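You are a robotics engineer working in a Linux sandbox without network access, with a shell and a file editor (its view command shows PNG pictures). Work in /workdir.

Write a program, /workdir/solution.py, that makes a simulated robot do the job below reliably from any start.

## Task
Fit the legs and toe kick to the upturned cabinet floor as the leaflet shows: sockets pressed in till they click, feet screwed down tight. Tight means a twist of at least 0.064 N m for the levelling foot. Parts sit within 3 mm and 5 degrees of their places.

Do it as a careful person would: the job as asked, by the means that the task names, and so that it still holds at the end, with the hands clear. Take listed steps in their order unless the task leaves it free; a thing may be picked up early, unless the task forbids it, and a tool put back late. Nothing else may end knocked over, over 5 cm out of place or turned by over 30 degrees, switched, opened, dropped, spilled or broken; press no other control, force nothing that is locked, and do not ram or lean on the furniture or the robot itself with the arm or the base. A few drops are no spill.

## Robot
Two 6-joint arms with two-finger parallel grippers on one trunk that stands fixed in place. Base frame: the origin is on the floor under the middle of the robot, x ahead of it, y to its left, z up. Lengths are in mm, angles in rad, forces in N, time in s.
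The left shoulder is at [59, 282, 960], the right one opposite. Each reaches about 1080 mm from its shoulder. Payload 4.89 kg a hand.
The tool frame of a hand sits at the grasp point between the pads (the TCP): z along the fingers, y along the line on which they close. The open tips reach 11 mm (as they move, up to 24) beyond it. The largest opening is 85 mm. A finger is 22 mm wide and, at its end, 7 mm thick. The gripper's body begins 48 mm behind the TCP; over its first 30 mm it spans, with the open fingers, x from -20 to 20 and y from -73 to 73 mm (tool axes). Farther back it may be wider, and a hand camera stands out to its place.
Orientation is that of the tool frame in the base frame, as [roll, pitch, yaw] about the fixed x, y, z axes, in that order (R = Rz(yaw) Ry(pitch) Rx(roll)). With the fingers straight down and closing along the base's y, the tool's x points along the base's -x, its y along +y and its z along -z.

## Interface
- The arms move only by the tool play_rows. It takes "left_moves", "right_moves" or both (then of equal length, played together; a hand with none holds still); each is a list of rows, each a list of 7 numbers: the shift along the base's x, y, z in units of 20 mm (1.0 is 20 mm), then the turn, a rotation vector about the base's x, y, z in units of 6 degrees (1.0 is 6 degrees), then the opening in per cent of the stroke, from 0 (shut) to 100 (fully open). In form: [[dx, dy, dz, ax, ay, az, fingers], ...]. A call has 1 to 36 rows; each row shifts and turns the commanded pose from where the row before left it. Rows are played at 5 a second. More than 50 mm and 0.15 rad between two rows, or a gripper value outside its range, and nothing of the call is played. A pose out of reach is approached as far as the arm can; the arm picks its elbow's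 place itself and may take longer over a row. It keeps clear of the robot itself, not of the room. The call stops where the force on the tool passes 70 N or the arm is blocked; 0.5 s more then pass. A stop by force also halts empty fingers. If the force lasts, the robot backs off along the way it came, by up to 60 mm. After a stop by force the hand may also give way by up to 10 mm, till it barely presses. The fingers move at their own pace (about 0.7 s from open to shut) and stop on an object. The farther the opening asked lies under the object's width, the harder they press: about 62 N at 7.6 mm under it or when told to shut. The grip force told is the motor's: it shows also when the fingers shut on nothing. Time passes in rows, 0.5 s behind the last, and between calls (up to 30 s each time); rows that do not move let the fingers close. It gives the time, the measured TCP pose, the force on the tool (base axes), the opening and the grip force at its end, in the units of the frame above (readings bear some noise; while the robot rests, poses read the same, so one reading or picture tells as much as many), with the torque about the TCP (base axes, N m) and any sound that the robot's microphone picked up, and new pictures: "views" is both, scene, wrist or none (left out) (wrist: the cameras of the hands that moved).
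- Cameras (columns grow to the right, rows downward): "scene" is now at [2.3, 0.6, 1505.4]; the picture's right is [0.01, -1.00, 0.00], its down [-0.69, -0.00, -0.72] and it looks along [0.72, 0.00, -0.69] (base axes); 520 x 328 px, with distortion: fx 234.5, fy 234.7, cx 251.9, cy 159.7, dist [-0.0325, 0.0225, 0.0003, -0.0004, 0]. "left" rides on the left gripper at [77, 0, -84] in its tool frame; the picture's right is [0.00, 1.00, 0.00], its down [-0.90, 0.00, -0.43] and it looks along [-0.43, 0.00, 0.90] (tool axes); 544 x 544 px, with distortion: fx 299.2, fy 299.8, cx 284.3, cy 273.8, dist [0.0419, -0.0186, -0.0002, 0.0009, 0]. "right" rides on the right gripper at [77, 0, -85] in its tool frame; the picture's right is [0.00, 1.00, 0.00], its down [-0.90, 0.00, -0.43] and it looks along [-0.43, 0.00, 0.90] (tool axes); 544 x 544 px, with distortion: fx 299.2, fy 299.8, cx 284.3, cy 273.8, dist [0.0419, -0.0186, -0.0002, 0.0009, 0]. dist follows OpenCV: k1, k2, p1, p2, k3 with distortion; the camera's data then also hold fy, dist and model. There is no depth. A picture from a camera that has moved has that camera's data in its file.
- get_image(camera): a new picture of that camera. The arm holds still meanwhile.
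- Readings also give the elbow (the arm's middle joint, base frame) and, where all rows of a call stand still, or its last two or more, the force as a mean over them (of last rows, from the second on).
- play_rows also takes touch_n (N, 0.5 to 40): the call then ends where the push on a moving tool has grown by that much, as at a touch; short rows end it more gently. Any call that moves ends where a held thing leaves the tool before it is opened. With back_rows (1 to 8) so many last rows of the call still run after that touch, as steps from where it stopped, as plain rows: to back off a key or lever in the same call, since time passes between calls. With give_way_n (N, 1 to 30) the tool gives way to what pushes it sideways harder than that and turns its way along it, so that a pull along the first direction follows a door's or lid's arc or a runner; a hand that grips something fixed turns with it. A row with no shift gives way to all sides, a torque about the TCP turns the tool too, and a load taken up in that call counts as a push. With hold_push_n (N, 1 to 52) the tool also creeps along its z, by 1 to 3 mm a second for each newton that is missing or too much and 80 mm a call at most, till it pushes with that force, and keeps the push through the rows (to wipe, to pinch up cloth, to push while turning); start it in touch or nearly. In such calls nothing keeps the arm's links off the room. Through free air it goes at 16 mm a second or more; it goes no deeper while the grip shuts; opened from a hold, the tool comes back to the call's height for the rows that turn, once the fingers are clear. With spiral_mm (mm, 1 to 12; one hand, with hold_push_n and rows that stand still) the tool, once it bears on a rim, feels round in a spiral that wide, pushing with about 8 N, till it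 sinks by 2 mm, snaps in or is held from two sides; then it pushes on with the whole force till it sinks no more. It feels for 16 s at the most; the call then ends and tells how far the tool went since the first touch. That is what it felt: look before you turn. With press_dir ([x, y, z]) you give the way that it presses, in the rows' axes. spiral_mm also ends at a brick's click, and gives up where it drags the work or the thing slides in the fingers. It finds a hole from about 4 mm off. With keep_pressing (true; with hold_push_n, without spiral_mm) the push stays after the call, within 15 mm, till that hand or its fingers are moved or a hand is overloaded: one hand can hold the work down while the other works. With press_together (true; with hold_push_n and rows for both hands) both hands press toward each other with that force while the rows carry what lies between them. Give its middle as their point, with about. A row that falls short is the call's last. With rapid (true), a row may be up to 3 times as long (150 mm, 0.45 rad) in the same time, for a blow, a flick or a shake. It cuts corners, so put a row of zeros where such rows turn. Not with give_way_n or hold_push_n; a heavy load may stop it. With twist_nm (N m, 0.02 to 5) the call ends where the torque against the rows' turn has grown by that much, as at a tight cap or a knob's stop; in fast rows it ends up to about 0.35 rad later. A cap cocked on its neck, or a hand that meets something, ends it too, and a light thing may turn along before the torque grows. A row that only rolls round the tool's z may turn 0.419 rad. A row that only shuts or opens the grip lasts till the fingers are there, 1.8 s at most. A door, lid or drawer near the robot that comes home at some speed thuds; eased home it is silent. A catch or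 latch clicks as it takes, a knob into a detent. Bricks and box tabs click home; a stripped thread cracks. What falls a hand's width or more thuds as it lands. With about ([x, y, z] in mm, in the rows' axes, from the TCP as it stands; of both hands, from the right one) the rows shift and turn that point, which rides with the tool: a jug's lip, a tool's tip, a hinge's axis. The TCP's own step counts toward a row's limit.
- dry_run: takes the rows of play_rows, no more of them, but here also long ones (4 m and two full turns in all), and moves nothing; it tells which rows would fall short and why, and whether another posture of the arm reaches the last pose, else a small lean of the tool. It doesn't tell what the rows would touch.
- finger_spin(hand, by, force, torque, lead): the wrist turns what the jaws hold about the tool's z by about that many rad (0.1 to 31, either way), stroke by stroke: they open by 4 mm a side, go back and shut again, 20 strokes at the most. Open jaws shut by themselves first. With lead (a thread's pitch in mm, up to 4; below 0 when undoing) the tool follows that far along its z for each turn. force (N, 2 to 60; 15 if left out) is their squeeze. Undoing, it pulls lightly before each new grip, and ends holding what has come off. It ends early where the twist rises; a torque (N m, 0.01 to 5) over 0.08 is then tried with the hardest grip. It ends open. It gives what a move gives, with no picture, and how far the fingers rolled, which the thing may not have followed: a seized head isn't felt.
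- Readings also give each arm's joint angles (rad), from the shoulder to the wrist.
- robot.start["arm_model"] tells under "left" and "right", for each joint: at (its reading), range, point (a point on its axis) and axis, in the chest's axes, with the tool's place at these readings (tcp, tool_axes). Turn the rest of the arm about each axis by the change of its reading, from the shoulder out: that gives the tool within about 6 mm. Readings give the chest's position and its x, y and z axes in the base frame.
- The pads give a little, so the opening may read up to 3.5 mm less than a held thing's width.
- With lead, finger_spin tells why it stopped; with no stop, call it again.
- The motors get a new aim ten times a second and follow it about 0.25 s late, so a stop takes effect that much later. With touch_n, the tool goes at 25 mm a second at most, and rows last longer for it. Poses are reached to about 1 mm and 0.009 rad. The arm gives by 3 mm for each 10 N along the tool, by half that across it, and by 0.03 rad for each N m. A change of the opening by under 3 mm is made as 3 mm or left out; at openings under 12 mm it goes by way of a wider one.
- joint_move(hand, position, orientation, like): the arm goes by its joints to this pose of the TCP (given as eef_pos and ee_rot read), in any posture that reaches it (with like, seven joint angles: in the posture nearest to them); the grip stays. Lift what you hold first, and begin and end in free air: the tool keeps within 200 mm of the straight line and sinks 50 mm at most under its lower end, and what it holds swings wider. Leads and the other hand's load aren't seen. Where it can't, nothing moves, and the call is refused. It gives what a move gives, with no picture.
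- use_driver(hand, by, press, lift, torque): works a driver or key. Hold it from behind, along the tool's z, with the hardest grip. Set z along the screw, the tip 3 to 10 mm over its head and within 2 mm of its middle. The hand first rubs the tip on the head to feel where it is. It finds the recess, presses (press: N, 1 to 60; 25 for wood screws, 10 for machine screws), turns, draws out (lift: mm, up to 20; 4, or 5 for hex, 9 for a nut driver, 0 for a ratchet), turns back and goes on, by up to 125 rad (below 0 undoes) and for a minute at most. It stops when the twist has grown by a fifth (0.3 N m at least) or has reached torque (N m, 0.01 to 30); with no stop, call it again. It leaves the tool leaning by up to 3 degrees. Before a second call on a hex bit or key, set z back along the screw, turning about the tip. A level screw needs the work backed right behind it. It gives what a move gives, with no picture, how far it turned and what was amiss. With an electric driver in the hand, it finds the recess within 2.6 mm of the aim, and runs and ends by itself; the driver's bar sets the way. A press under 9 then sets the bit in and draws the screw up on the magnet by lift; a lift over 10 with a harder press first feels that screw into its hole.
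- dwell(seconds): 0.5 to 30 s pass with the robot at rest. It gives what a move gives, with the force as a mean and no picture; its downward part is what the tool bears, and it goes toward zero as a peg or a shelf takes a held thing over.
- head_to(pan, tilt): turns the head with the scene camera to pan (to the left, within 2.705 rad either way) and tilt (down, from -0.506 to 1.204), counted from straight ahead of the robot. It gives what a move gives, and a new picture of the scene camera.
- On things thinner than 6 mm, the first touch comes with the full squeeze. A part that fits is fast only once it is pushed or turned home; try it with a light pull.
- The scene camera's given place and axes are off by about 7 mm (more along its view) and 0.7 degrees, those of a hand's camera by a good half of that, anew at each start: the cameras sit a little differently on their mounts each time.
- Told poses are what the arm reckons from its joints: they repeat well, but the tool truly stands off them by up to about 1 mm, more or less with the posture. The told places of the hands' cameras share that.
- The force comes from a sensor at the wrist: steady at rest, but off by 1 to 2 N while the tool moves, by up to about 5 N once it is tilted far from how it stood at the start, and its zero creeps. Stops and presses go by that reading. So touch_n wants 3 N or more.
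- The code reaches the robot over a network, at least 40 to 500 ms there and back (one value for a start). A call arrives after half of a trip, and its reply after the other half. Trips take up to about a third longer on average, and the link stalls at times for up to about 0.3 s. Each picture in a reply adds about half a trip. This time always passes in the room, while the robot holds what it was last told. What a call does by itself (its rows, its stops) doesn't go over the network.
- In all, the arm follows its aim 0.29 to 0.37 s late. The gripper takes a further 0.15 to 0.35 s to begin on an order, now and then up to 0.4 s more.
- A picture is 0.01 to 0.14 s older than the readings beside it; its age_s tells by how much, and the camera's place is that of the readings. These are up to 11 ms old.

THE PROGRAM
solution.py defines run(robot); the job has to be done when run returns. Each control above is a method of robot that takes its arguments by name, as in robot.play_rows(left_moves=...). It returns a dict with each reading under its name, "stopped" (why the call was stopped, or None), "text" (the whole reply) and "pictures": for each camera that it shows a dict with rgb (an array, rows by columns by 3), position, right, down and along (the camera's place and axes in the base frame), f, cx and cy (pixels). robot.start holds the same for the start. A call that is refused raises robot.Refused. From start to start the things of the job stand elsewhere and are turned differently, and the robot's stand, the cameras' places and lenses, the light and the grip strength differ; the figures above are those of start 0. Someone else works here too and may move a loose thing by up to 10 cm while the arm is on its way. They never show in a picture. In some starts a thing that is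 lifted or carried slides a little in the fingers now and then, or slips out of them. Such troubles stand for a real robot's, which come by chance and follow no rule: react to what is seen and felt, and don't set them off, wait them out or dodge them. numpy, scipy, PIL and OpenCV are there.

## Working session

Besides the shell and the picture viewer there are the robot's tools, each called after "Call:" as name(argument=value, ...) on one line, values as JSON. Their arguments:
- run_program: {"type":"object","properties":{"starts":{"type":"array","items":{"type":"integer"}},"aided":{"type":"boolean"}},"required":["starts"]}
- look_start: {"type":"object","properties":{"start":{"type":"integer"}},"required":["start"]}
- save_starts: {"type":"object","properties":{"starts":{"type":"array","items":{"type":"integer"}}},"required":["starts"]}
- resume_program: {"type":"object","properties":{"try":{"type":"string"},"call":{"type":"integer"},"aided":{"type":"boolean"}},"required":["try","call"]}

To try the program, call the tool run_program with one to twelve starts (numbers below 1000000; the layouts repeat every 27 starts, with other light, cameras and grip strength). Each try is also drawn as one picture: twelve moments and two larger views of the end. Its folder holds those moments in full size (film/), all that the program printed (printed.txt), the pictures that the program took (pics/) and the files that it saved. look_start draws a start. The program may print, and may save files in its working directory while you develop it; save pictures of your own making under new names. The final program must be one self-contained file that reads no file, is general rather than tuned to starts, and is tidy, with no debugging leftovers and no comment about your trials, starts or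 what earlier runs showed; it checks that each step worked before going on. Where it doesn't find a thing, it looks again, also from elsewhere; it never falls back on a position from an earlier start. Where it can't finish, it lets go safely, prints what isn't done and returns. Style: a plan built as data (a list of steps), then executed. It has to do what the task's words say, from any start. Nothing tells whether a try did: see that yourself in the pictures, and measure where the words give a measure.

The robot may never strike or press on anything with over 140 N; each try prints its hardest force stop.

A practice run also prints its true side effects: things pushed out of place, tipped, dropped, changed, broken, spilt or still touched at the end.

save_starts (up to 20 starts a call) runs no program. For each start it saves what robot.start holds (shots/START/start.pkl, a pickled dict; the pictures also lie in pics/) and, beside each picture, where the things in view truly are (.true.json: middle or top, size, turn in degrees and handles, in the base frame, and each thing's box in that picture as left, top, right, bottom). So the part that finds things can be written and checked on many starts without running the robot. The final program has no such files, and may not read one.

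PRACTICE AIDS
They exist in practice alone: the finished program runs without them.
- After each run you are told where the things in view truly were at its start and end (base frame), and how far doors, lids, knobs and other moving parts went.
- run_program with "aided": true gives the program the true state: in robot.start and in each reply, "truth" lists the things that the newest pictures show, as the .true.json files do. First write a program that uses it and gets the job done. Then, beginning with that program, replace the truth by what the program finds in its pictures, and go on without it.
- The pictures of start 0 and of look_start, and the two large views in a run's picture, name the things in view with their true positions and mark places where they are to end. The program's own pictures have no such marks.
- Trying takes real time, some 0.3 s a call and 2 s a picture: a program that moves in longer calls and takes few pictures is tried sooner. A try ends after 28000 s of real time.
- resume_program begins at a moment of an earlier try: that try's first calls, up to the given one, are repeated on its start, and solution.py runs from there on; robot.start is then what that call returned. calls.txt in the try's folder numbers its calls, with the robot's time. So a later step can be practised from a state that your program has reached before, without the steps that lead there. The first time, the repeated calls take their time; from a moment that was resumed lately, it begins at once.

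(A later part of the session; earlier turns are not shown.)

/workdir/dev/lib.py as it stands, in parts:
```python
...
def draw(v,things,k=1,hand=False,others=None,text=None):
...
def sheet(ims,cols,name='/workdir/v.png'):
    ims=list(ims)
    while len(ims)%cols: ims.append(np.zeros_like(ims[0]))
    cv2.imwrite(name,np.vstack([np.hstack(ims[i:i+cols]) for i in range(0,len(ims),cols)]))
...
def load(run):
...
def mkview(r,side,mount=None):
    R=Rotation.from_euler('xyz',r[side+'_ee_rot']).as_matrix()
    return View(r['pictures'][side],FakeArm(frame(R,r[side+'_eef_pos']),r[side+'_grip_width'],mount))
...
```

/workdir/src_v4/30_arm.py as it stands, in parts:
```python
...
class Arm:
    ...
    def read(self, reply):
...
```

View /workdir/runs/017_start90/film.png

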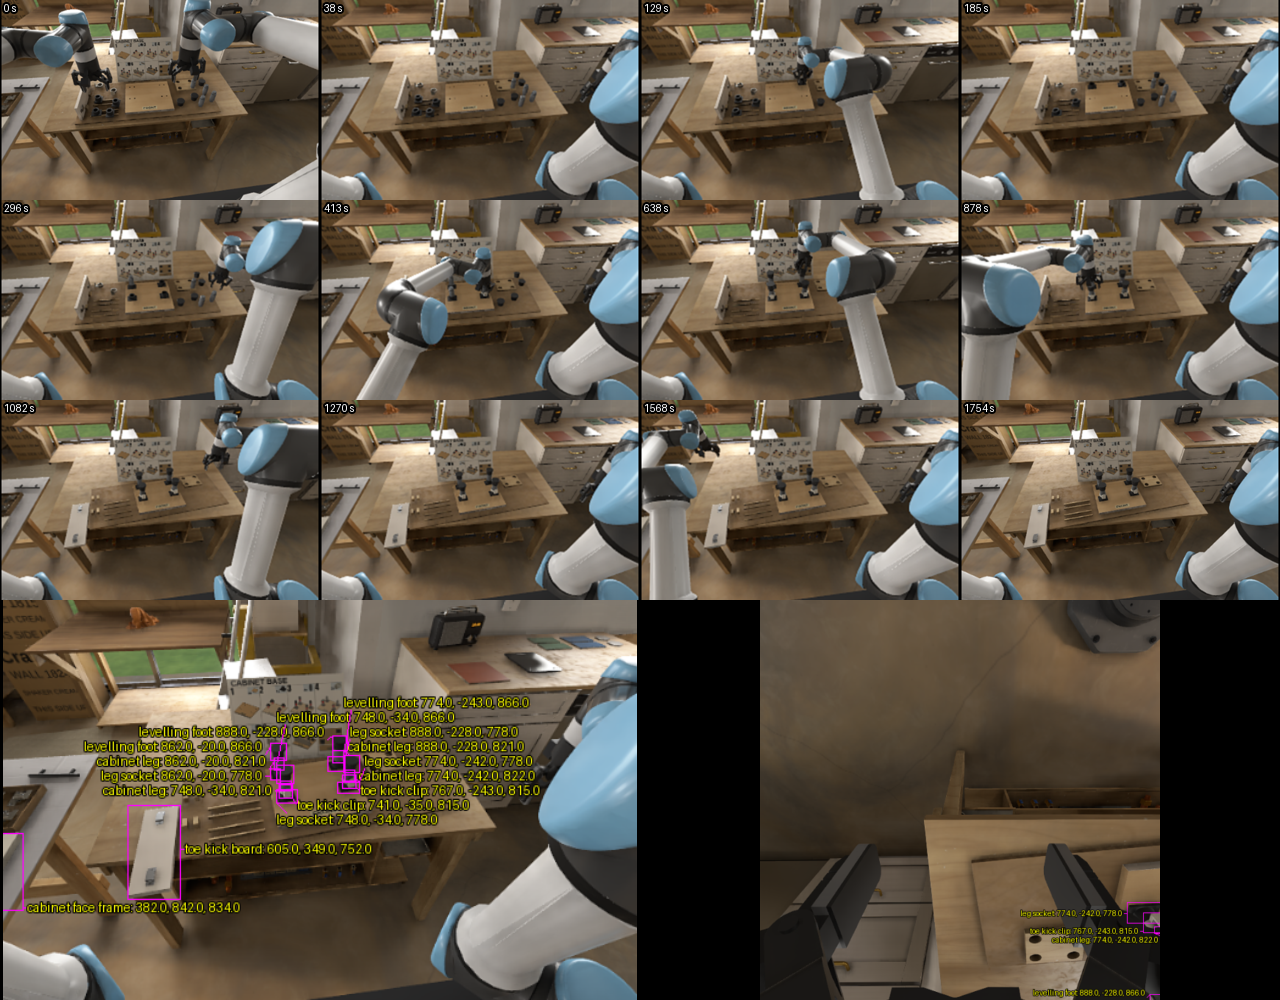

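```bash
cd /workdir; cat dev/lib.py dev/tq.py dev/trace.py dev/rec.py; ls runs/017_start90/pics | sed -n '1,400p' | tr '\n' ' ' | cut -c1-3000; python3 dev/tq.py 017_start90 293 301
```

```text
import pickle,sys,glob,time,os
for _f in sorted(glob.glob('/workdir/src/*.py')):
    exec(compile(open(_f).read(),_f,'exec'))
np.set_printoptions(suppress=True,precision=2,linewidth=200)
class FakeArm:
    def __init__(s,pose,width,mount=None): s.pose,s.width,s.mount=pose,width,np.eye(4) if mount is None else mount
def oldview(pic,mount=None):
    return View(pic,FakeArm(frame(pic['R'],pic['p']),pic.get('w') or 85,mount))
def canvas(v,k=1,gam=0.75):
    im=(255*(v.picture['rgb'][...,::-1]/255.)**gam).astype(np.uint8)
    return cv2.resize(im,None,fx=k,fy=k,interpolation=cv2.INTER_CUBIC)
def dots(im,uv,k=1,col=(0,255,0),r=6):
    for p in (uv+0.5)*k-0.5: cv2.circle(im,(int(p[0]*8),int(p[1]*8)),r,col,-1,cv2.LINE_AA,3)
def draw(v,things,k=1,hand=False,others=None,text=None):
    im=canvas(v,k)
    for t in things: dots(im,v.pixels(v.shown(t,things if others is None else others)[0]),k)
    if hand:
        m=cv2.resize(v.silhouette([v.gripper]).astype(np.uint8),None,fx=k,fy=k,interpolation=cv2.INTER_NEAREST)
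        cv2.drawContours(im,cv2.findContours(m,cv2.RETR_LIST,cv2.CHAIN_APPROX_NONE)[0],-1,(0,0,255),1)
    im=np.ascontiguousarray(im[::-1,::-1])
    if text: cv2.putText(im,text,(4,16),0,0.55,(0,255,255),2)
    return im
def crop(v,t,others=(),size=240,text=None,show=True,extra=()):
    uv=v.pixels(carried(t.pose,t.kind.corners)); c=(uv.min(0)+uv.max(0))/2; h=np.ptp(uv,axis=0).max()/2+12; k=size/(2*h)
    A=np.array([[-k,0,size/2+k*c[0]],[0,-k,size/2+k*c[1]]])
    im=cv2.warpAffine(canvas(v,1,0.65),A,(size,size),flags=cv2.INTER_CUBIC)
    if show: dots(im,v.pixels(v.shown(t,others)[0])@A[:,:2].T+A[:,2],r=7)
    for e in extra: dots(im,v.pixels(v.shown(e,others)[0])@A[:,:2].T+A[:,2],r=6,col=(0,0,255))
    if text: cv2.putText(im,text,(3,14),0,0.42,(0,255,255),1)
    return im
def sheet(ims,cols,name='/workdir/v.png'):
    ims=list(ims)
    while len(ims)%cols: ims.append(np.zeros_like(ims[0]))
    cv2.imwrite(name,np.vstack([np.hstack(ims[i:i+cols]) for i in range(0,len(ims),cols)]))
def desc(T): return '(%.1f %.1f %.1f | yaw %.1f tilt %.1f)'%(*T[:3,3],yaw_of(T)/DEG,angle_between(T[:3,2],Z)/DEG)
def mdesc(m): return str(m[:3,3].round(2))+str((turn_between(np.eye(4),m)/DEG).round(2))
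def load(run):
    d=run if os.path.isdir(run) else glob.glob(f'/workdir/runs/{run}')[0]
    out=[]
    with open(d+'/log.pkl','rb') as f:
        while True:
            try: n,a,r=pickle.load(f)
            except EOFError: break
            for p in r['pictures'].values(): p['rgb']=cv2.imdecode(p['rgb'],1)
            out.append((n,a,r))
    return out
def mkview(r,side,mount=None):
    R=Rotation.from_euler('xyz',r[side+'_ee_rot']).as_matrix()
    return View(r['pictures'][side],FakeArm(frame(R,r[side+'_eef_pos']),r[side+'_grip_width'],mount))
KN={'leg socket':SOCKET,'cabinet leg':LEG,'toe kick clip':CLIP,'levelling foot':FOOT,'toe kick board':BOARD,'cabinet floor panel':PANEL}
CEN={SOCKET:[0,0,10],LEG:[0,0,42.5],CLIP:[-7,0,17],FOOT:[0,0,18],BOARD:[4,0,51.5],PANEL:[0,0,-9]}
def truth_pose(t):
    k=KN[t['name']]; return shift(t['centre'])@turn(Z,(t['yaw']+90)*DEG)@shift(-np.array(CEN[k],float))
def survey_data(run):
    f=f'/tmp/sd_{run}.pkl'
    L=load(run); D={}; T={}
    for n,a,r in L:
        for t in r.get('truth') or []:
            if t['name'] in KN: T[(t['name'],tuple(t['centre']))]=t
    C=pickle.load(open(f,'rb')) if os.path.exists(f) else {}
    for side in ('left','right'):
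        R=[r for n,a,r in L[1:] if side in r['pictures']]
        if side not in C:
            V=[mkview(r,side) for r in R[:4]]; C[side]=calibrated(V,spot_panel(V[:1]))
        D[side]=[mkview(r,side,C[side][0]) for r in R],C[side][1],C[side][0]
        V=D[side][0]; w=wood_level(V[:4],Thing(PANEL,C[side][1]))
        for v in V: v.arm.wood=w
    pickle.dump(C,open(f,'wb'))
    return D,list(T.values())
STARTS=(1,2,4,5,6,8,11,12,13,14,17,20)
def calib_of(run):
    """mount, wood and panel per arm from a run of the real program (first attempt)"""
    L=load(run); out={}
    for side in ('right','left'):
        R=[r for n,a,r in L[1:] if side in r['pictures']][:4]
        V=[mkview(r,side) for r in R]; m,p=calibrated(V,spot_panel(V[:1])); out[side]=(m,wood_level(V,Thing(PANEL,p)),p)
    def view(i):
        r=L[i][2]; side=[s for s in ('left','right') if s in r['pictures']][0]
        v=mkview(r,side,out[side][0]); v.arm.wood=out[side][1]; return v
    return L,out,view
KK={k.name:k for k in (SOCKET,LEG,CLIP,FOOT,BOARD,LEAFLET,TABLE,PANEL)}
def cases(run,what=None,kind=None,L=None):
    L=L or load(run); out=[]
    with open(f'/workdir/runs/{run}/cases.pkl','rb') as f:
        while True:
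            try: c=pickle.load(f)
            except EOFError: break
            if what and c['what']!=what or kind and c['kind']!=kind: continue
            c['thing']=Thing(KK[c['kind']],c['pose']); c['others']=[Thing(KK[n],p) for n,p in c['others']]; c['run']=run
            r=L[c['n']][2]; c['reply']=r
            if c['side'] in r['pictures']: c['view']=mkview(r,c['side'],c['mount']); c['view'].arm.wood=c['wood']
            out.append(c)
    return out
exec(open('/workdir/dev/lib.py').read())
L=load(sys.argv[1])
for i in range(int(sys.argv[2]),min(int(sys.argv[3])+1,len(L))):
    n,a,r=L[i]; s='left' if 'left_moves' in a else 'right'; rows=np.array(a[s+'_moves'])
    print(i,s[0],len(rows),'dz%.1f'%(rows[:,2].sum()*20),'rz%.0f'%(rows[:,5].sum()*6),'o%.0f'%(rows[-1,6]*.85),a.get('twist_nm') or a.get('touch_n') or '',np.array(r[s+'_eef_pos']),'yaw%.0f'%(r[s+'_ee_rot'][2]/DEG),'F',np.array(r[s+'_force']),'T',np.array(r[s+'_torque']),'w',r[s+'_grip_width'],(r['stopped'] or '')[11:17])


import time as _time, traceback as _tb
_STATE = {'n': 0, 'clock': 0.0, 'truth': None}


def _log(*a):
    with open('trace.txt', 'a') as f:
        print('[%d %.0f]' % (_STATE['n'], _STATE['clock']), *a, file=f)


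def _d(T):
    return '(%.1f %.1f %.1f y%.1f t%.1f)' % (*T[:3, 3], yaw_of(T) / DEG, angle_between(T[:3, 2], Z) / DEG)


def _m(a, b):
    return '%s %s' % (np.round(place_of(b - a), 1), np.round(turn_between(a, b) / DEG, 1))


def _wrap(owner, name, before=None, after=None):
    old = getattr(owner, name) if owner else globals()[name]

    def new(*a, **k):
        note = before(*a, **k) if before else None
        try:
            out = old(*a, **k)
        except Exception as e:
            if not hasattr(e, '_told'):
                e._told = True
                _log('  !!', name, type(e).__name__, e, '' if isinstance(e, Setback) else _tb.format_exc())
            raise
        if after:
            after(note, out, *a, **k)
        return out
    setattr(owner, name, new) if owner else globals().__setitem__(name, new)


_lean = lambda T: angle_between(axis_of(T), -Z) / DEG
np.set_printoptions(suppress=True, precision=2, linewidth=200)


def _stepped(n, o, s, step):
    if step.name.startswith('find'):
        _log('  panel', _d(s.bench.panel.pose), 'mount', _m(np.eye(4), getattr(s, step.arguments[0]).mount))
    if step.name.startswith('list'):
        _log('  loose', *['\n      %s %s %.2f' % (t.kind.name, _d(t.pose), t.merit) for t in s.bench.loose], 'unexpl', np.round(s.bench.unexplained).tolist())


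_wrap(Job, 'carry_out', lambda s, step: _log('==', step.name), _stepped)


def _recovering(s, e):
    _log('  RECOVER', e)
    _STATE['setbacks'] = _STATE.get('setbacks', 0) + 1
    if _STATE['setbacks'] > 7:
        raise _Abort


class _Abort(Exception):
    pass


_wrap(Job, 'recover', _recovering)
_run0 = run


def run(robot):
    try:
        _run0(robot)
    except _Abort:
        print('aborted')


_wrap(Job, 'look_around', lambda s, p: _log('  look_around', np.round(p)),
      lambda n, o, s, p: _log('  loose', *['%s %s %.2f;' % (t.kind.name, _d(t.pose), t.merit) for t in s.bench.loose if length(t.middle - p) < 200], 'unexpl', np.round(s.bench.unexplained).tolist()))
_wrap(Job, 'pick_up', lambda s, t: _log('  pick', t.arm.name, t.part.kind.name, _d(t.part.pose), 'lean %.0f w %.1f cost %.1f' % (_lean(t.tool), t.width, t.cost), '' if t.rest is None else 'REST ' + _d(t.rest)),
      lambda n, o, s, t: _log('  lifted w %.1f' % t.arm.width))
_wrap(Job, 'behold', lambda s, arm, part, *a: part.pose.copy(),
      lambda n, o, s, arm, part, *a: _log('  behold', part.kind.name, _m(n, part.pose), 'merit %.2f' % agreement(part, [arm.view], s.bench.things(part))[0], 'local', _d(s.bench.local(part.pose))))
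_wrap(Job, 'gauge', lambda s, arm: arm.load().pose,
      lambda n, o, s, arm: _log('  gauge', _m(n, arm.load().pose), 'merit %.2f' % agreement(arm.load(), [arm.view], s.bench.things())[0]))
_wrap(Bench, 'track', lambda b, *a: b.panel.pose.copy(), lambda n, o, b, v, others=(): _log('  track', _m(n, b.panel.pose), 'merit %.2f n %d' % agreement(b.panel, v, [*b.things(), *others])))
_wrap(Job, 'line_up', None, lambda n, o, s, arm, *a: _log('  lined up lean %.0f' % _lean(o), 'part', _d(s.bench.local(arm.load(o).pose))))
_wrap(Job, 'lower', lambda s, arm, *a, **k: arm.force.copy(), lambda n, o, s, arm, *a, **k: _log('  lower short %.1f' % o, 'F', arm.force - n, arm.stopped[:20], arm.heard))
_wrap(Job, 'insert', None, lambda n, o, s, arm, kind, tool, se: _log('  insert', o, _m(tool, arm.pose)))
_wrap(Job, 'accept', None, lambda n, o, s, kind, place: o and _log('  accepted'))
_wrap(None, 'plan_strokes', None, lambda n, o, *a: _log('  strokes', o.arm.name, 'lean %.0f span %.1f entry %.1f' % (_lean(o.grip), o.first - o.last, o.entry - o.last)))


def _played(n, o, arm, path=(), opening=None, rest=0, look=False, **options):
    if set(options) - {'touch_n'} or (not o and 'touch_n' not in options):
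        _log('    play', len(path), options, 'z %.1f' % arm.pose[2, 3], 'F', arm.force, 'Tz %.2f' % arm.torque[2], 'w %.1f' % arm.width, arm.stopped[:60], arm.heard)


_wrap(Arm, 'play', None, _played)

_print = print


def print(*a, **k):
    if 'file' in k or not (str(a[0]).startswith('Not done') and _STATE.setdefault('told', a[0]) != a[0]):
        _print(*a, **k)


def _case(what, job, arm, thing, extra=None):
    import pickle
    with open('cases.pkl', 'ab') as f:
        pickle.dump(dict(what=what, n=_STATE['n'], side=arm.name, mount=arm.mount, wood=arm.wood, kind=thing.kind.name, pose=thing.pose.copy(), extra=extra,
                         panel=job.bench.panel.pose.copy(), fitted=[(k.name, p, t.pose.copy()) for (k, p), t in job.bench.fitted.items()],
                         others=[(t.kind.name, t.pose.copy()) for t in job.bench.things(thing)]), f)


_wrap(Job, 'gauge', lambda s, arm: _case('gauge', s, arm, arm.load()))
_wrap(Job, 'behold', lambda s, arm, part, *a: _case('behold', s, arm, part, a))
_wrap(Job, 'pick_up', lambda s, t: _case('pick', s, t.arm, t.part, (t.tool, t.width)))
_wrap(Job, 'nudge', lambda s, arm, part, move: _log('  nudge', _m(part.pose, move @ part.pose)))


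import pickle as _pickle


class _Recorder:
    def __init__(self, robot):
        self._robot, self.Refused, self.start = robot, robot.Refused, robot.start
        self._save('start', {}, robot.start)

    def _save(self, name, asked, reply):
        reply = dict(reply)
        reply['pictures'] = {k: {**v, 'rgb': cv2.imencode('.png', v['rgb'])[1]} for k, v in (reply.get('pictures') or {}).items()}
        if '_STATE' in globals():
            _STATE.update(n=_STATE['n'] + (name != 'start'), clock=reply.get('clock', 0))
        with open('log.pkl', 'ab') as f:
            _pickle.dump((name, asked, reply), f)

    def __getattr__(self, name):
        def call(**asked):
            reply = getattr(self._robot, name)(**asked)
            self._save(name, asked, reply)
            return reply
        return call


_run = run


def run(robot):
    _run(_Recorder(robot))
000_left.json 000_left.png 000_right.json 000_right.png 000_scene.json 000_scene.png 002_right.json 002_right.png 004_right.json 004_right.png 006_right.json 006_right.png 008_right.json 008_right.png 009_right.json 009_right.png 011_right.json 011_right.png 012_right.json 012_right.png 013_right.json 013_right.png 015_right.json 015_right.png 016_right.json 016_right.png 019_left.json 019_left.png 020_left.json 020_left.png 022_left.json 022_left.png 024_left.json 024_left.png 025_left.json 025_left.png 027_left.json 027_left.png 028_left.json 028_left.png 029_left.json 029_left.png 031_left.json 031_left.png 032_left.json 032_left.png 035_right.json 035_right.png 043_right.json 043_right.png 052_right.json 052_right.png 055_left.json 055_left.png 062_left.json 062_left.png 072_left.json 072_left.png 075_right.json 075_right.png 082_right.json 082_right.png 091_right.json 091_right.png 094_left.json 094_left.png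 101_left.json 101_left.png 108_left.json 108_left.png 111_right.json 111_right.png 117_right.json 117_right.png 124_right.json 124_right.png 125_right.json 125_right.png 132_right.json 132_right.png 137_right.json 137_right.png 138_right.json 138_right.png 145_right.json 145_right.png 150_right.json 150_right.png 151_right.json 151_right.png 157_right.json 157_right.png 164_right.json 164_right.png 166_left.json 166_left.png 173_left.json 173_left.png 178_left.json 178_left.png 179_left.json 179_left.png 185_left.json 185_left.png 190_left.json 190_left.png 192_right.json 192_right.png 199_right.json 199_right.png 203_right.json 203_right.png 204_right.json 204_right.png 211_right.json 211_right.png 215_right.json 215_right.png 216_right.json 216_right.png 223_right.json 223_right.png 227_right.json 227_right.png 228_right.json 228_right.png 235_right.json 235_right.png 239_right.json 239_right.png 240_right.json 240_right.png 261_right.json 261_right.png 262_right.json 262_right.png 282_right.json 282_right.png 284_left.json 284_left.png 304_left.json 304_left.png 306_left.json 306_left.png 334_left.json 334_left.png 336_right.json 336_right.png 338_left.json 338_left.png 340_left.json 340_left.png 341_left.json 341_left.png 347_left.json 347_left.png 349_left.json 349_left.png 350_left.json 350_left.png 351_left.json 351_left.png 352_left.json 352_left.png 353_left.json 353_left.png 354_left.json 354_left.png 356_right.json 356_right.png 357_right.json 357_right.png 359_right.json 359_right.png 360_right.json 360_right.png 361_right.json 361_right.png 362_right.json 362_right.png 363_right.json 363_right.png 364_right.json 364_right.png 365_right.json 365_right.png 366_right.json 366_right.png 367_right.json 367_right.png 368_right.json 368_right.png 370_left.json 370_left.png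 371_left.json 371_left.png 372_left.json 372_left.png 373_left.json 373_left.png 374_left.json 374_left.png 375_left.json 375_left.png 382_left.json 382_left.png 384_left.json 384_left.png 385_left.json 385_left.png 386_left.json 386_left.png 387_left.json 387_le
293 l 7 dz-74.1 rz0 o28  [775.9 336.1 907.3] yaw180 F [0.2 0.6 0. ] T [-0.07  0.01  0.02] w 28.3 
294 l 3 dz-20.2 rz0 o28  [774.9 336.3 887.5] yaw-180 F [0.4 0.8 0.5] T [-0.1   0.04  0.02] w 28.3 
295 l 13 dz-50.4 rz-0 o28 5 [775.6 336.2 836.4] yaw-180 F [0.1 0.6 0.3] T [-0.06  0.01  0.02] w 28.3 
296 l 3 dz0.0 rz0 o7  [775.6 336.  836.3] yaw180 F [ 0.  -0.5  0.2] T [-0.1  -0.07  0.01] w 16.1 
297 l 5 dz14.0 rz0 o7  [774.8 336.3 850.2] yaw-180 F [ 0.4  0.6 -3.3] T [-0.09  0.05  0.01] w 16.1 
298 l 4 dz21.1 rz-0 o7  [776.4 336.  872.4] yaw180 F [0.7 0.4 0. ] T [-0.06  0.02 -0.02] w 16.1 
299 l 16 dz81.8 rz90 o7  [720.7 186.2 906.4] yaw-140 F [ 0.3  1.4 -0.4] T [-0.16  0.03  0.  ] w 6.7 row 6 
300 l 2 dz40.0 rz0 o7  [720.  185.8 946.9] yaw-140 F [0.3 0.5 0. ] T [-0.06  0.02  0.  ] w 6.7 
301 l 10 dz18.1 rz-40 o85  [662.9 112.6 964.4] yaw-180 F [0.5 0.8 0.1] T [-0.1   0.06  0.01] w 84.7 
```

```bash
cd /workdir; cat > dev/pp.py <<'E'
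exec(open('/workdir/dev/lib.py').read())
L=load(sys.argv[1]); ims=[]
for i in map(int,sys.argv[2:]):
    r=L[i][2]
    for s in ('left','right'):
        if s in r['pictures']: ims.append(cv2.resize(draw(mkview(r,s),[],text=str(i)),(400,400),interpolation=cv2.INTER_AREA))
sheet(ims,min(4,len(ims)))
E
python3 dev/pp.py 017_start90 293 301 302 303 304 325 326 334; cat runs/017_start90/printed.txt | head; python3 dev/tq.py 017_start90 325 334
```

```text
Gave up: no toe kick is in sight.
Not done: slide the toe kick down on the tongues.
325 l 10 dz15.8 rz0 o85  [635.5 269.9 980.9] yaw180 F [0.3 0.6 0.3] T [-0.06  0.02  0.01] w 84.7 
326 l 7 dz-73.7 rz8 o28  [706.6 265.5 907.1] yaw-172 F [0.1 0.7 0.3] T [-0.09  0.01  0.01] w 28.1 
327 l 3 dz-19.8 rz-1 o28  [703.8 269.6 887.9] yaw-173 F [0.5 0.7 0.6] T [-0.06  0.05  0.01] w 28.1 
328 l 13 dz-50.4 rz-0 o28 5 [705.1 264.  836.3] yaw-173 F [0.8 0.9 0.4] T [-0.1   0.11  0.01] w 28.1 
329 l 3 dz0.0 rz0 o7  [705.1 267.9 836.2] yaw-173 F [-2.1  9.4  0.1] T [ 0.66 -0.05 -0.03] w 16.1 
330 l 5 dz14.0 rz0 o7  [704.7 267.  846.9] yaw-173 F [-0.7  7.7 -6.9] T [ 0.61  0.16 -0.08] w 16.1 
331 l 3 dz14.3 rz-0 o7  [706.  265.1 862.7] yaw-173 F [ 0.   0.7 -3.7] T [-0.08  0.08  0.  ] w 16.1 
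332 l 27 dz91.3 rz-90 o7  [568.6 258.5 896. ] yaw177 F [0.4 1.1 0. ] T [-0.13  0.05 -0.01] w 7.9 row 7 
333 l 2 dz39.9 rz0 o7  [567.1 261.2 935.6] yaw177 F [ 0.4  1.1 -0.4] T [-0.13  0.04 -0.01] w 7.9 
334 l 7 dz29.4 rz3 o85  [509.2 189.9 965.3] yaw-180 F [0.6 1.  0.4] T [-0.11  0.08  0.  ] w 85.2 
```

View /workdir/v.png

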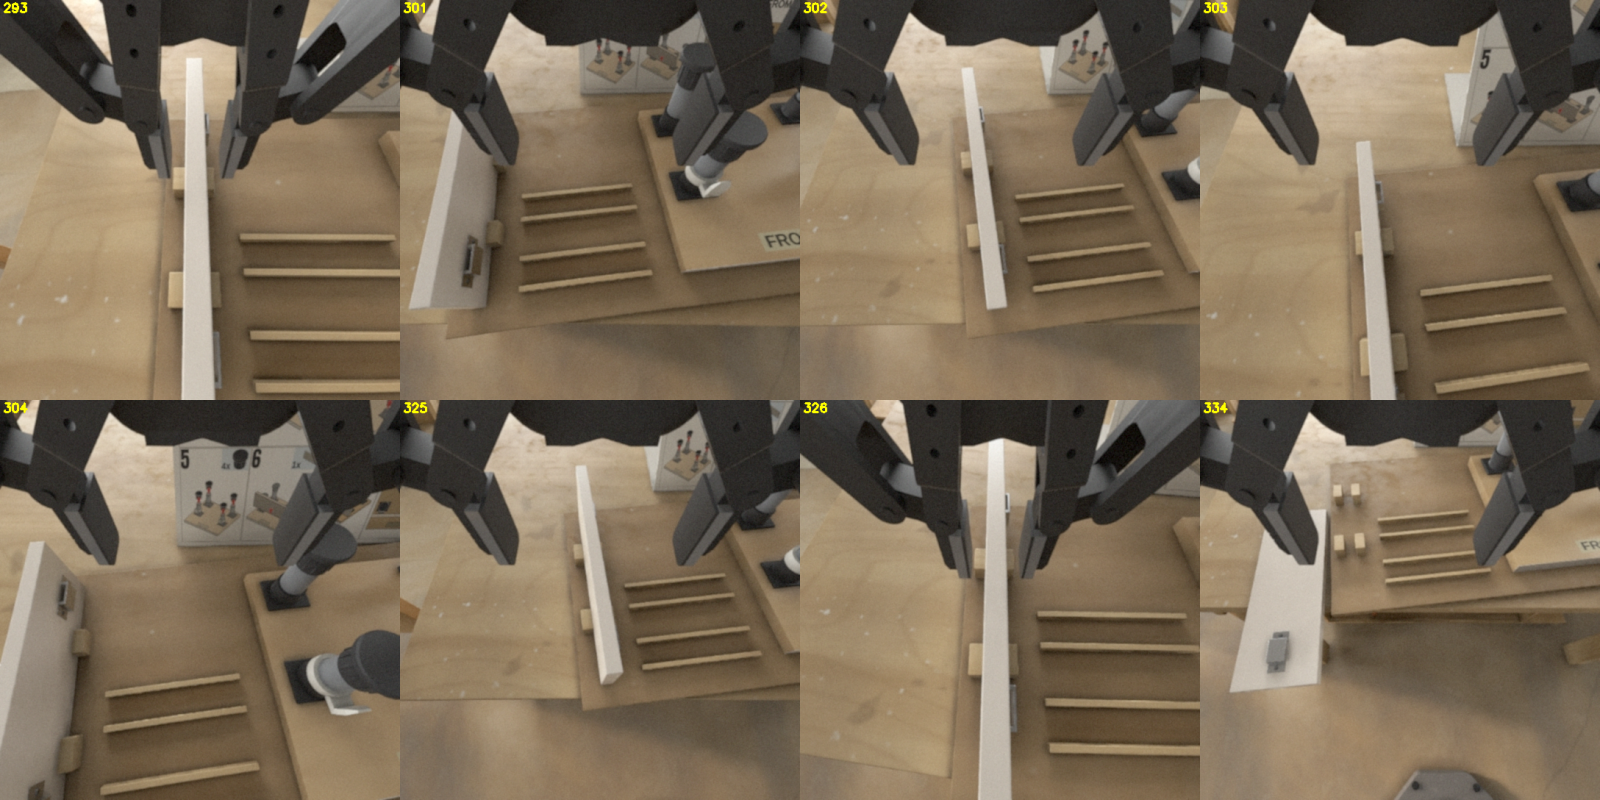

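```bash
cd /workdir; grep -l "slipped" runs/01[3-7]*/trace.txt | while read f; do r=$(basename $(dirname $f)); grep -n "!!.*slipped" $f | sed "s/^/$r /" | cut -c1-110; done; python3 dev/tq.py 016_start71 $(grep "!!.*toe kick slipped" runs/016_start71/trace.txt | head -1 | sed 's/\[\([0-9]*\) .*/\1/' | awk '{print $1-6, $1}')
```

```text
013_start10 111:[122 348]   !! line_up Setback a leg slipped out of the fingers 
013_start15 128:[140 405]   !! line_up Setback a leg slipped out of the fingers 
014_start43 62:[70 238]   !! line_up Setback a socket slipped out of the fingers 
014_start47 42:[46 164]   !! line_up Setback a socket slipped out of the fingers 
014_start50 146:[152 444]   !! line_up Setback a clip slipped out of the fingers 
014_start52 129:[137 445]   !! line_up Setback a clip slipped out of the fingers 
015_start66 29:[31 128]   !! line_up Setback a socket slipped out of the fingers 
016_start71 282:[308 959]   !! line_up Setback a toe kick slipped out of the fingers 
016_start78 56:[61 196]   !! pick_up Setback a socket slipped out of the fingers 
017_start107 67:[75 226]   !! pick_up Setback a socket slipped out of the fingers 
017_start83 29:[31 130]   !! line_up Setback a socket slipped out of the fingers 
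017_start84 154:[163 458]   !! line_up Setback a clip slipped out of the fingers 
017_start89 71:[78 256]   !! line_up Setback a socket slipped out of the fingers 
017_start90 274:[300 897]   !! line_up Setback a toe kick slipped out of the fingers 
017_start90 298:[333 987]   !! line_up Setback a toe kick slipped out of the fingers 
017_start91 121:[131 376]   !! line_up Setback a leg slipped out of the fingers 
017_start91 130:[143 410]   !! line_up Setback a leg slipped out of the fingers 
302 l 3 dz-19.7 rz-0 o28  [774.8 436.3 888.1] yaw180 F [ 0.5 -0.1  1.1] T [0.   0.09 0.  ] w 28.0 
303 l 13 dz-50.3 rz0 o28 5 [774.5 437.2 837.6] yaw-180 F [ 1.2 -0.2  0.9] T [0.03 0.18 0.  ] w 28.0 
304 l 3 dz0.0 rz0 o7  [774.5 436.8 837.7] yaw-180 F [ 0.5 -1.6  1.1] T [-0.1  -0.06 -0.08] w 16.1 
305 l 5 dz14.0 rz0 o7  [774.6 436.4 851.7] yaw-180 F [ 1.  -0.2 -2.9] T [-0.08  0.2  -0.05] w 16.1 
306 l 4 dz21.0 rz-0 o7  [774.9 437.1 872. ] yaw-180 F [ 1.2 -0.2 -3.1] T [ 0.02  0.18 -0.01] w 16.1 
307 l 16 dz82.7 rz90 o7  [728.8 312.8 901.7] yaw-146 F [1.1 0.1 0.3] T [-0.01  0.18  0.  ] w 6.3 row 5 
308 l 2 dz40.0 rz0 o7  [728.5 312.5 941.9] yaw-146 F [1.  0.3 0.4] T [-0.05  0.15 -0.01] w 6.3 
```

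```bash
cd /workdir; grep -n -A25 "Refused" runs/017_start83/trace.txt | head -40 | cut -c1-170; python3 dev/tq.py 017_start83 298 305
```

```text
277:[304 936]   !! play Refused row 2 steps farther than a row can; nothing moved Traceback (most recent call last):
278-  File "solution.py", line 1665, in new
279-    out = old(*a, **k)
280-  File "solution.py", line 811, in play
281-    self.read(self.robot.play_rows(**{self.name + '_moves': rows[first:first + 36].tolist()}, **options, **views))
282-              ~~~~~~~~~~~~~~~~~~~~^^^^^^^^^^^^^^^^^^^^^^^^^^^^^^^^^^^^^^^^^^^^^^^^^^^^^^^^^^^^^^^^^^^^^^^^^^^^^^^
283-  File "solution.py", line 1776, in call
284-    reply = getattr(self._robot, name)(**asked)
287-           ~~~~~~~~~~~~^^
290:Refused: row 2 steps farther than a row can; nothing moved
291-
292-[304 936]   RECOVER row 2 steps farther than a row can; nothing moved
293-[304 936]   strokes left lean 0 span 5.6 entry 5.6
294-[305 939]   behold foot [-1.   0.2 -0. ] [ 0.   0.  -0.7] merit 0.69 local (93.9 104.5 79.9 y-1.0 t0.0)
295-[309 948]     play 1 {'twist_nm': 0.3} z 891.3 F [-0.1  0.3  0.3] Tz 0.02 w 49.7  
296-[310 949]     play 1 {'twist_nm': 0.3} z 891.3 F [-0.1  0.5  0.5] Tz 0.15 w 49.7 stopped in row 3 (left hand): the torque grew by the amount  
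297-[312 953]   track [-0.4 -0.2 -0.1] [0. 0. 0.] merit 0.74 n 125
298-[312 953]   behold foot [-0.5 -0.2 -0. ] [ 0.  -0.   1.1] merit 0.70 local (94.5 104.8 79.9 y1.1 t0.0)
299-[312 953] == straighten the front right clip
300-[314 964]   track [ 0.4 -0.9  0. ] [-0.  -0.  -0.4] merit 0.85 n 107
301-[314 964]   behold clip [ 0.8 -0.3  0.1] [0.  0.  0.9] merit 0.68 local (-19.2 -105.3 30.1 y1.4 t0.0)
302-[314 964] == straighten the front left clip
303-[316 972]   track [-1.3  1.1  0.2] [-0.   0.   0.5] merit 0.86 n 96
304-[316 972]   behold clip [-0.   0.4 -0. ] [ 0.  -0.   0.3] merit 0.84 local (-20.0 105.4 30.0 y-0.2 t0.0)
305-[316 972] == slide the toe kick down on the tongues
306-[316 972]   pick left toe kick (773.9 385.1 749.7 y-90.0 t0.2) lean 0 w 16.0 cost 1.0 
307-[317 977]   behold toe kick [0.9 0.2 0.1] [ 0.2 -0.   0.2] merit 0.86 local (6.4 404.5 -18.2 y-90.4 t0.0)
308-[318 979]   behold toe kick [-0.7  0.3  0. ] [ 0.  0. -0.] merit 0.90 local (5.7 404.7 -18.2 y-90.4 t0.0)
309-[323 990]   lifted w 15.9
310-[324 994]   gauge [-1.4  0.  -0.7] [0.1 0.1 0.1] merit 0.77
311-[324 994]   track [ 0.3  0.6 -0.2] [ 0.  -0.  -0.1] merit 0.72 n 23
312-[325 996]   lined up lean 0 part (-64.0 -0.0 0.5 y-0.0 t0.0)
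313-[326 1001]   lower short 0.1 F [-0.1  0.2  0. ]  
314-[328 1007]   lower short -0.6 F [ 0.4 -0.1  1. ] stopped in row 14 (l 
315-[328 1007]   insert True [ 0.1 -0.  -0.6] [-0.  -0.  -0.1]
298 l 5 dz-1.1 rz-111 o40 0.3 [869.1  87.1 891. ] yaw-147 F [ 3.2 -0.9 -0.3] T [-0.13 -0.31  0.04] w 49.1 
299 l 8 dz-0.1 rz112 o40  [866.3  86.6 891.1] yaw-35 F [0.  0.2 2.2] T [ 0.01 -0.05  0.03] w 49.1 
300 l 4 dz-0.0 rz-3 o40 0.3 [866.4  86.8 891.1] yaw-37 F [0.5 0.5 2.7] T [-0.01  0.04  0.09] w 49.1 
301 l 4 dz-0.0 rz-3 o40 0.3 [866.5  87.  891. ] yaw-40 F [0.4 0.2 2.5] T [0.02 0.01 0.1 ] w 49.1 
302 l 4 dz-0.0 rz-3 o40 0.3 [866.7  86.9 891. ] yaw-43 F [0.2 0.5 3.1] T [-0.04  0.    0.09] w 49.1 
303 l 4 dz-0.0 rz-3 o40 0.3 [866.8  86.9 891. ] yaw-46 F [0.3 2.6 3.6] T [-0.04  0.04  0.18] w 49.1 
304 l 4 dz-0.0 rz-3 o40 0.3 [866.8  87.5 891.1] yaw-46 F [0.5 0.6 0.9] T [0.   0.   0.07] w 49.1 row 3 
305 l 6 dz69.7 rz11 o62  [868.1  85.  960.6] yaw-35 F [-0.1  0.3  0.1] T [-0.04 -0.03  0.  ] w 61.6 
```

```bash
cd /workdir; cat dev/ed.py; cat mk.sh
cat > /tmp/e1.py <<'E'
exec(open('/workdir/dev/ed.py').read())
P,J='40_plan.py','50_job.py'
E
sed -n 1,20p dev/ed.py >/dev/null; ls dev
```

```text
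def sub(f,a,b,n=1):
    f='/workdir/src/'+f if '/' not in f else f
    s=open(f).read(); assert s.count(a)>=1,(f,a); assert n==0 or s.count(a)==n,(f,a,s.count(a)); open(f,'w').write(s.replace(a,b))
def redef(f,name,text,indent='    '):
    """replace a def/class (by name) with text"""
    import re
    f='/workdir/src/'+f; s=open(f).read()
    m=re.search(r'^%s(def|class) %s\b.*?(?=^\n*%s(?:def |class |@|# ---)|^\n*(?:[^ \n])|\Z)'%(indent,name,indent),s[0:],re.S|re.M) if False else None
    lines=s.split('\n'); i=[k for k,l in enumerate(lines) if re.match(r'%s(def|class) %s\b'%(indent,name),l)]; assert len(i)==1,(name,i); i=i[0]
    j=i+1
    while j<len(lines) and (not lines[j].strip() or lines[j].startswith(indent+' ')): j+=1
    while not lines[j-1].strip(): j-=1
    lines[i:j]=text.strip('\n').split('\n') if text.strip() else []
    open(f,'w').write('\n'.join(lines))
#!/bin/bash
# mk.sh [final]
cd /workdir
if [ "$1" = final ]; then cat src/*.py > solution.py; else cat src/*.py dev/trace.py dev/rec.py > solution.py; fi
python -c "import ast;ast.parse(open('solution.py').read())" && wc -l solution.py
b1.py
b2.py
b3.py
b4.py
b5.py
base.py
cal1.py
calls.py
crop.py
e1.py
e2.py
e3.py
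e4.py
e5.py
e6.py
e7.py
ed.py
fit1.py
fit2.py
fit3.py
geo0.py
gs.sh
lib.py
m1.py
odd.py
p1.py
p2.py
pp.py
rec.py
replay.py
sb.sh
show.py
t1.py
t10.py
t11.py
t2.py
t3.py
t4.py
t5.py
t6.py
t7.py
t8.py
t9.py
t_arm.py
t_cal.py
t_ik.py
tf.sh
tq.py
tq2.py
tq3.py
tr.sh
trace.py
tz.py
u1.py
u2.py
u3.py
u4.py
u5.py
u6.py
u7.py
u8.py
```

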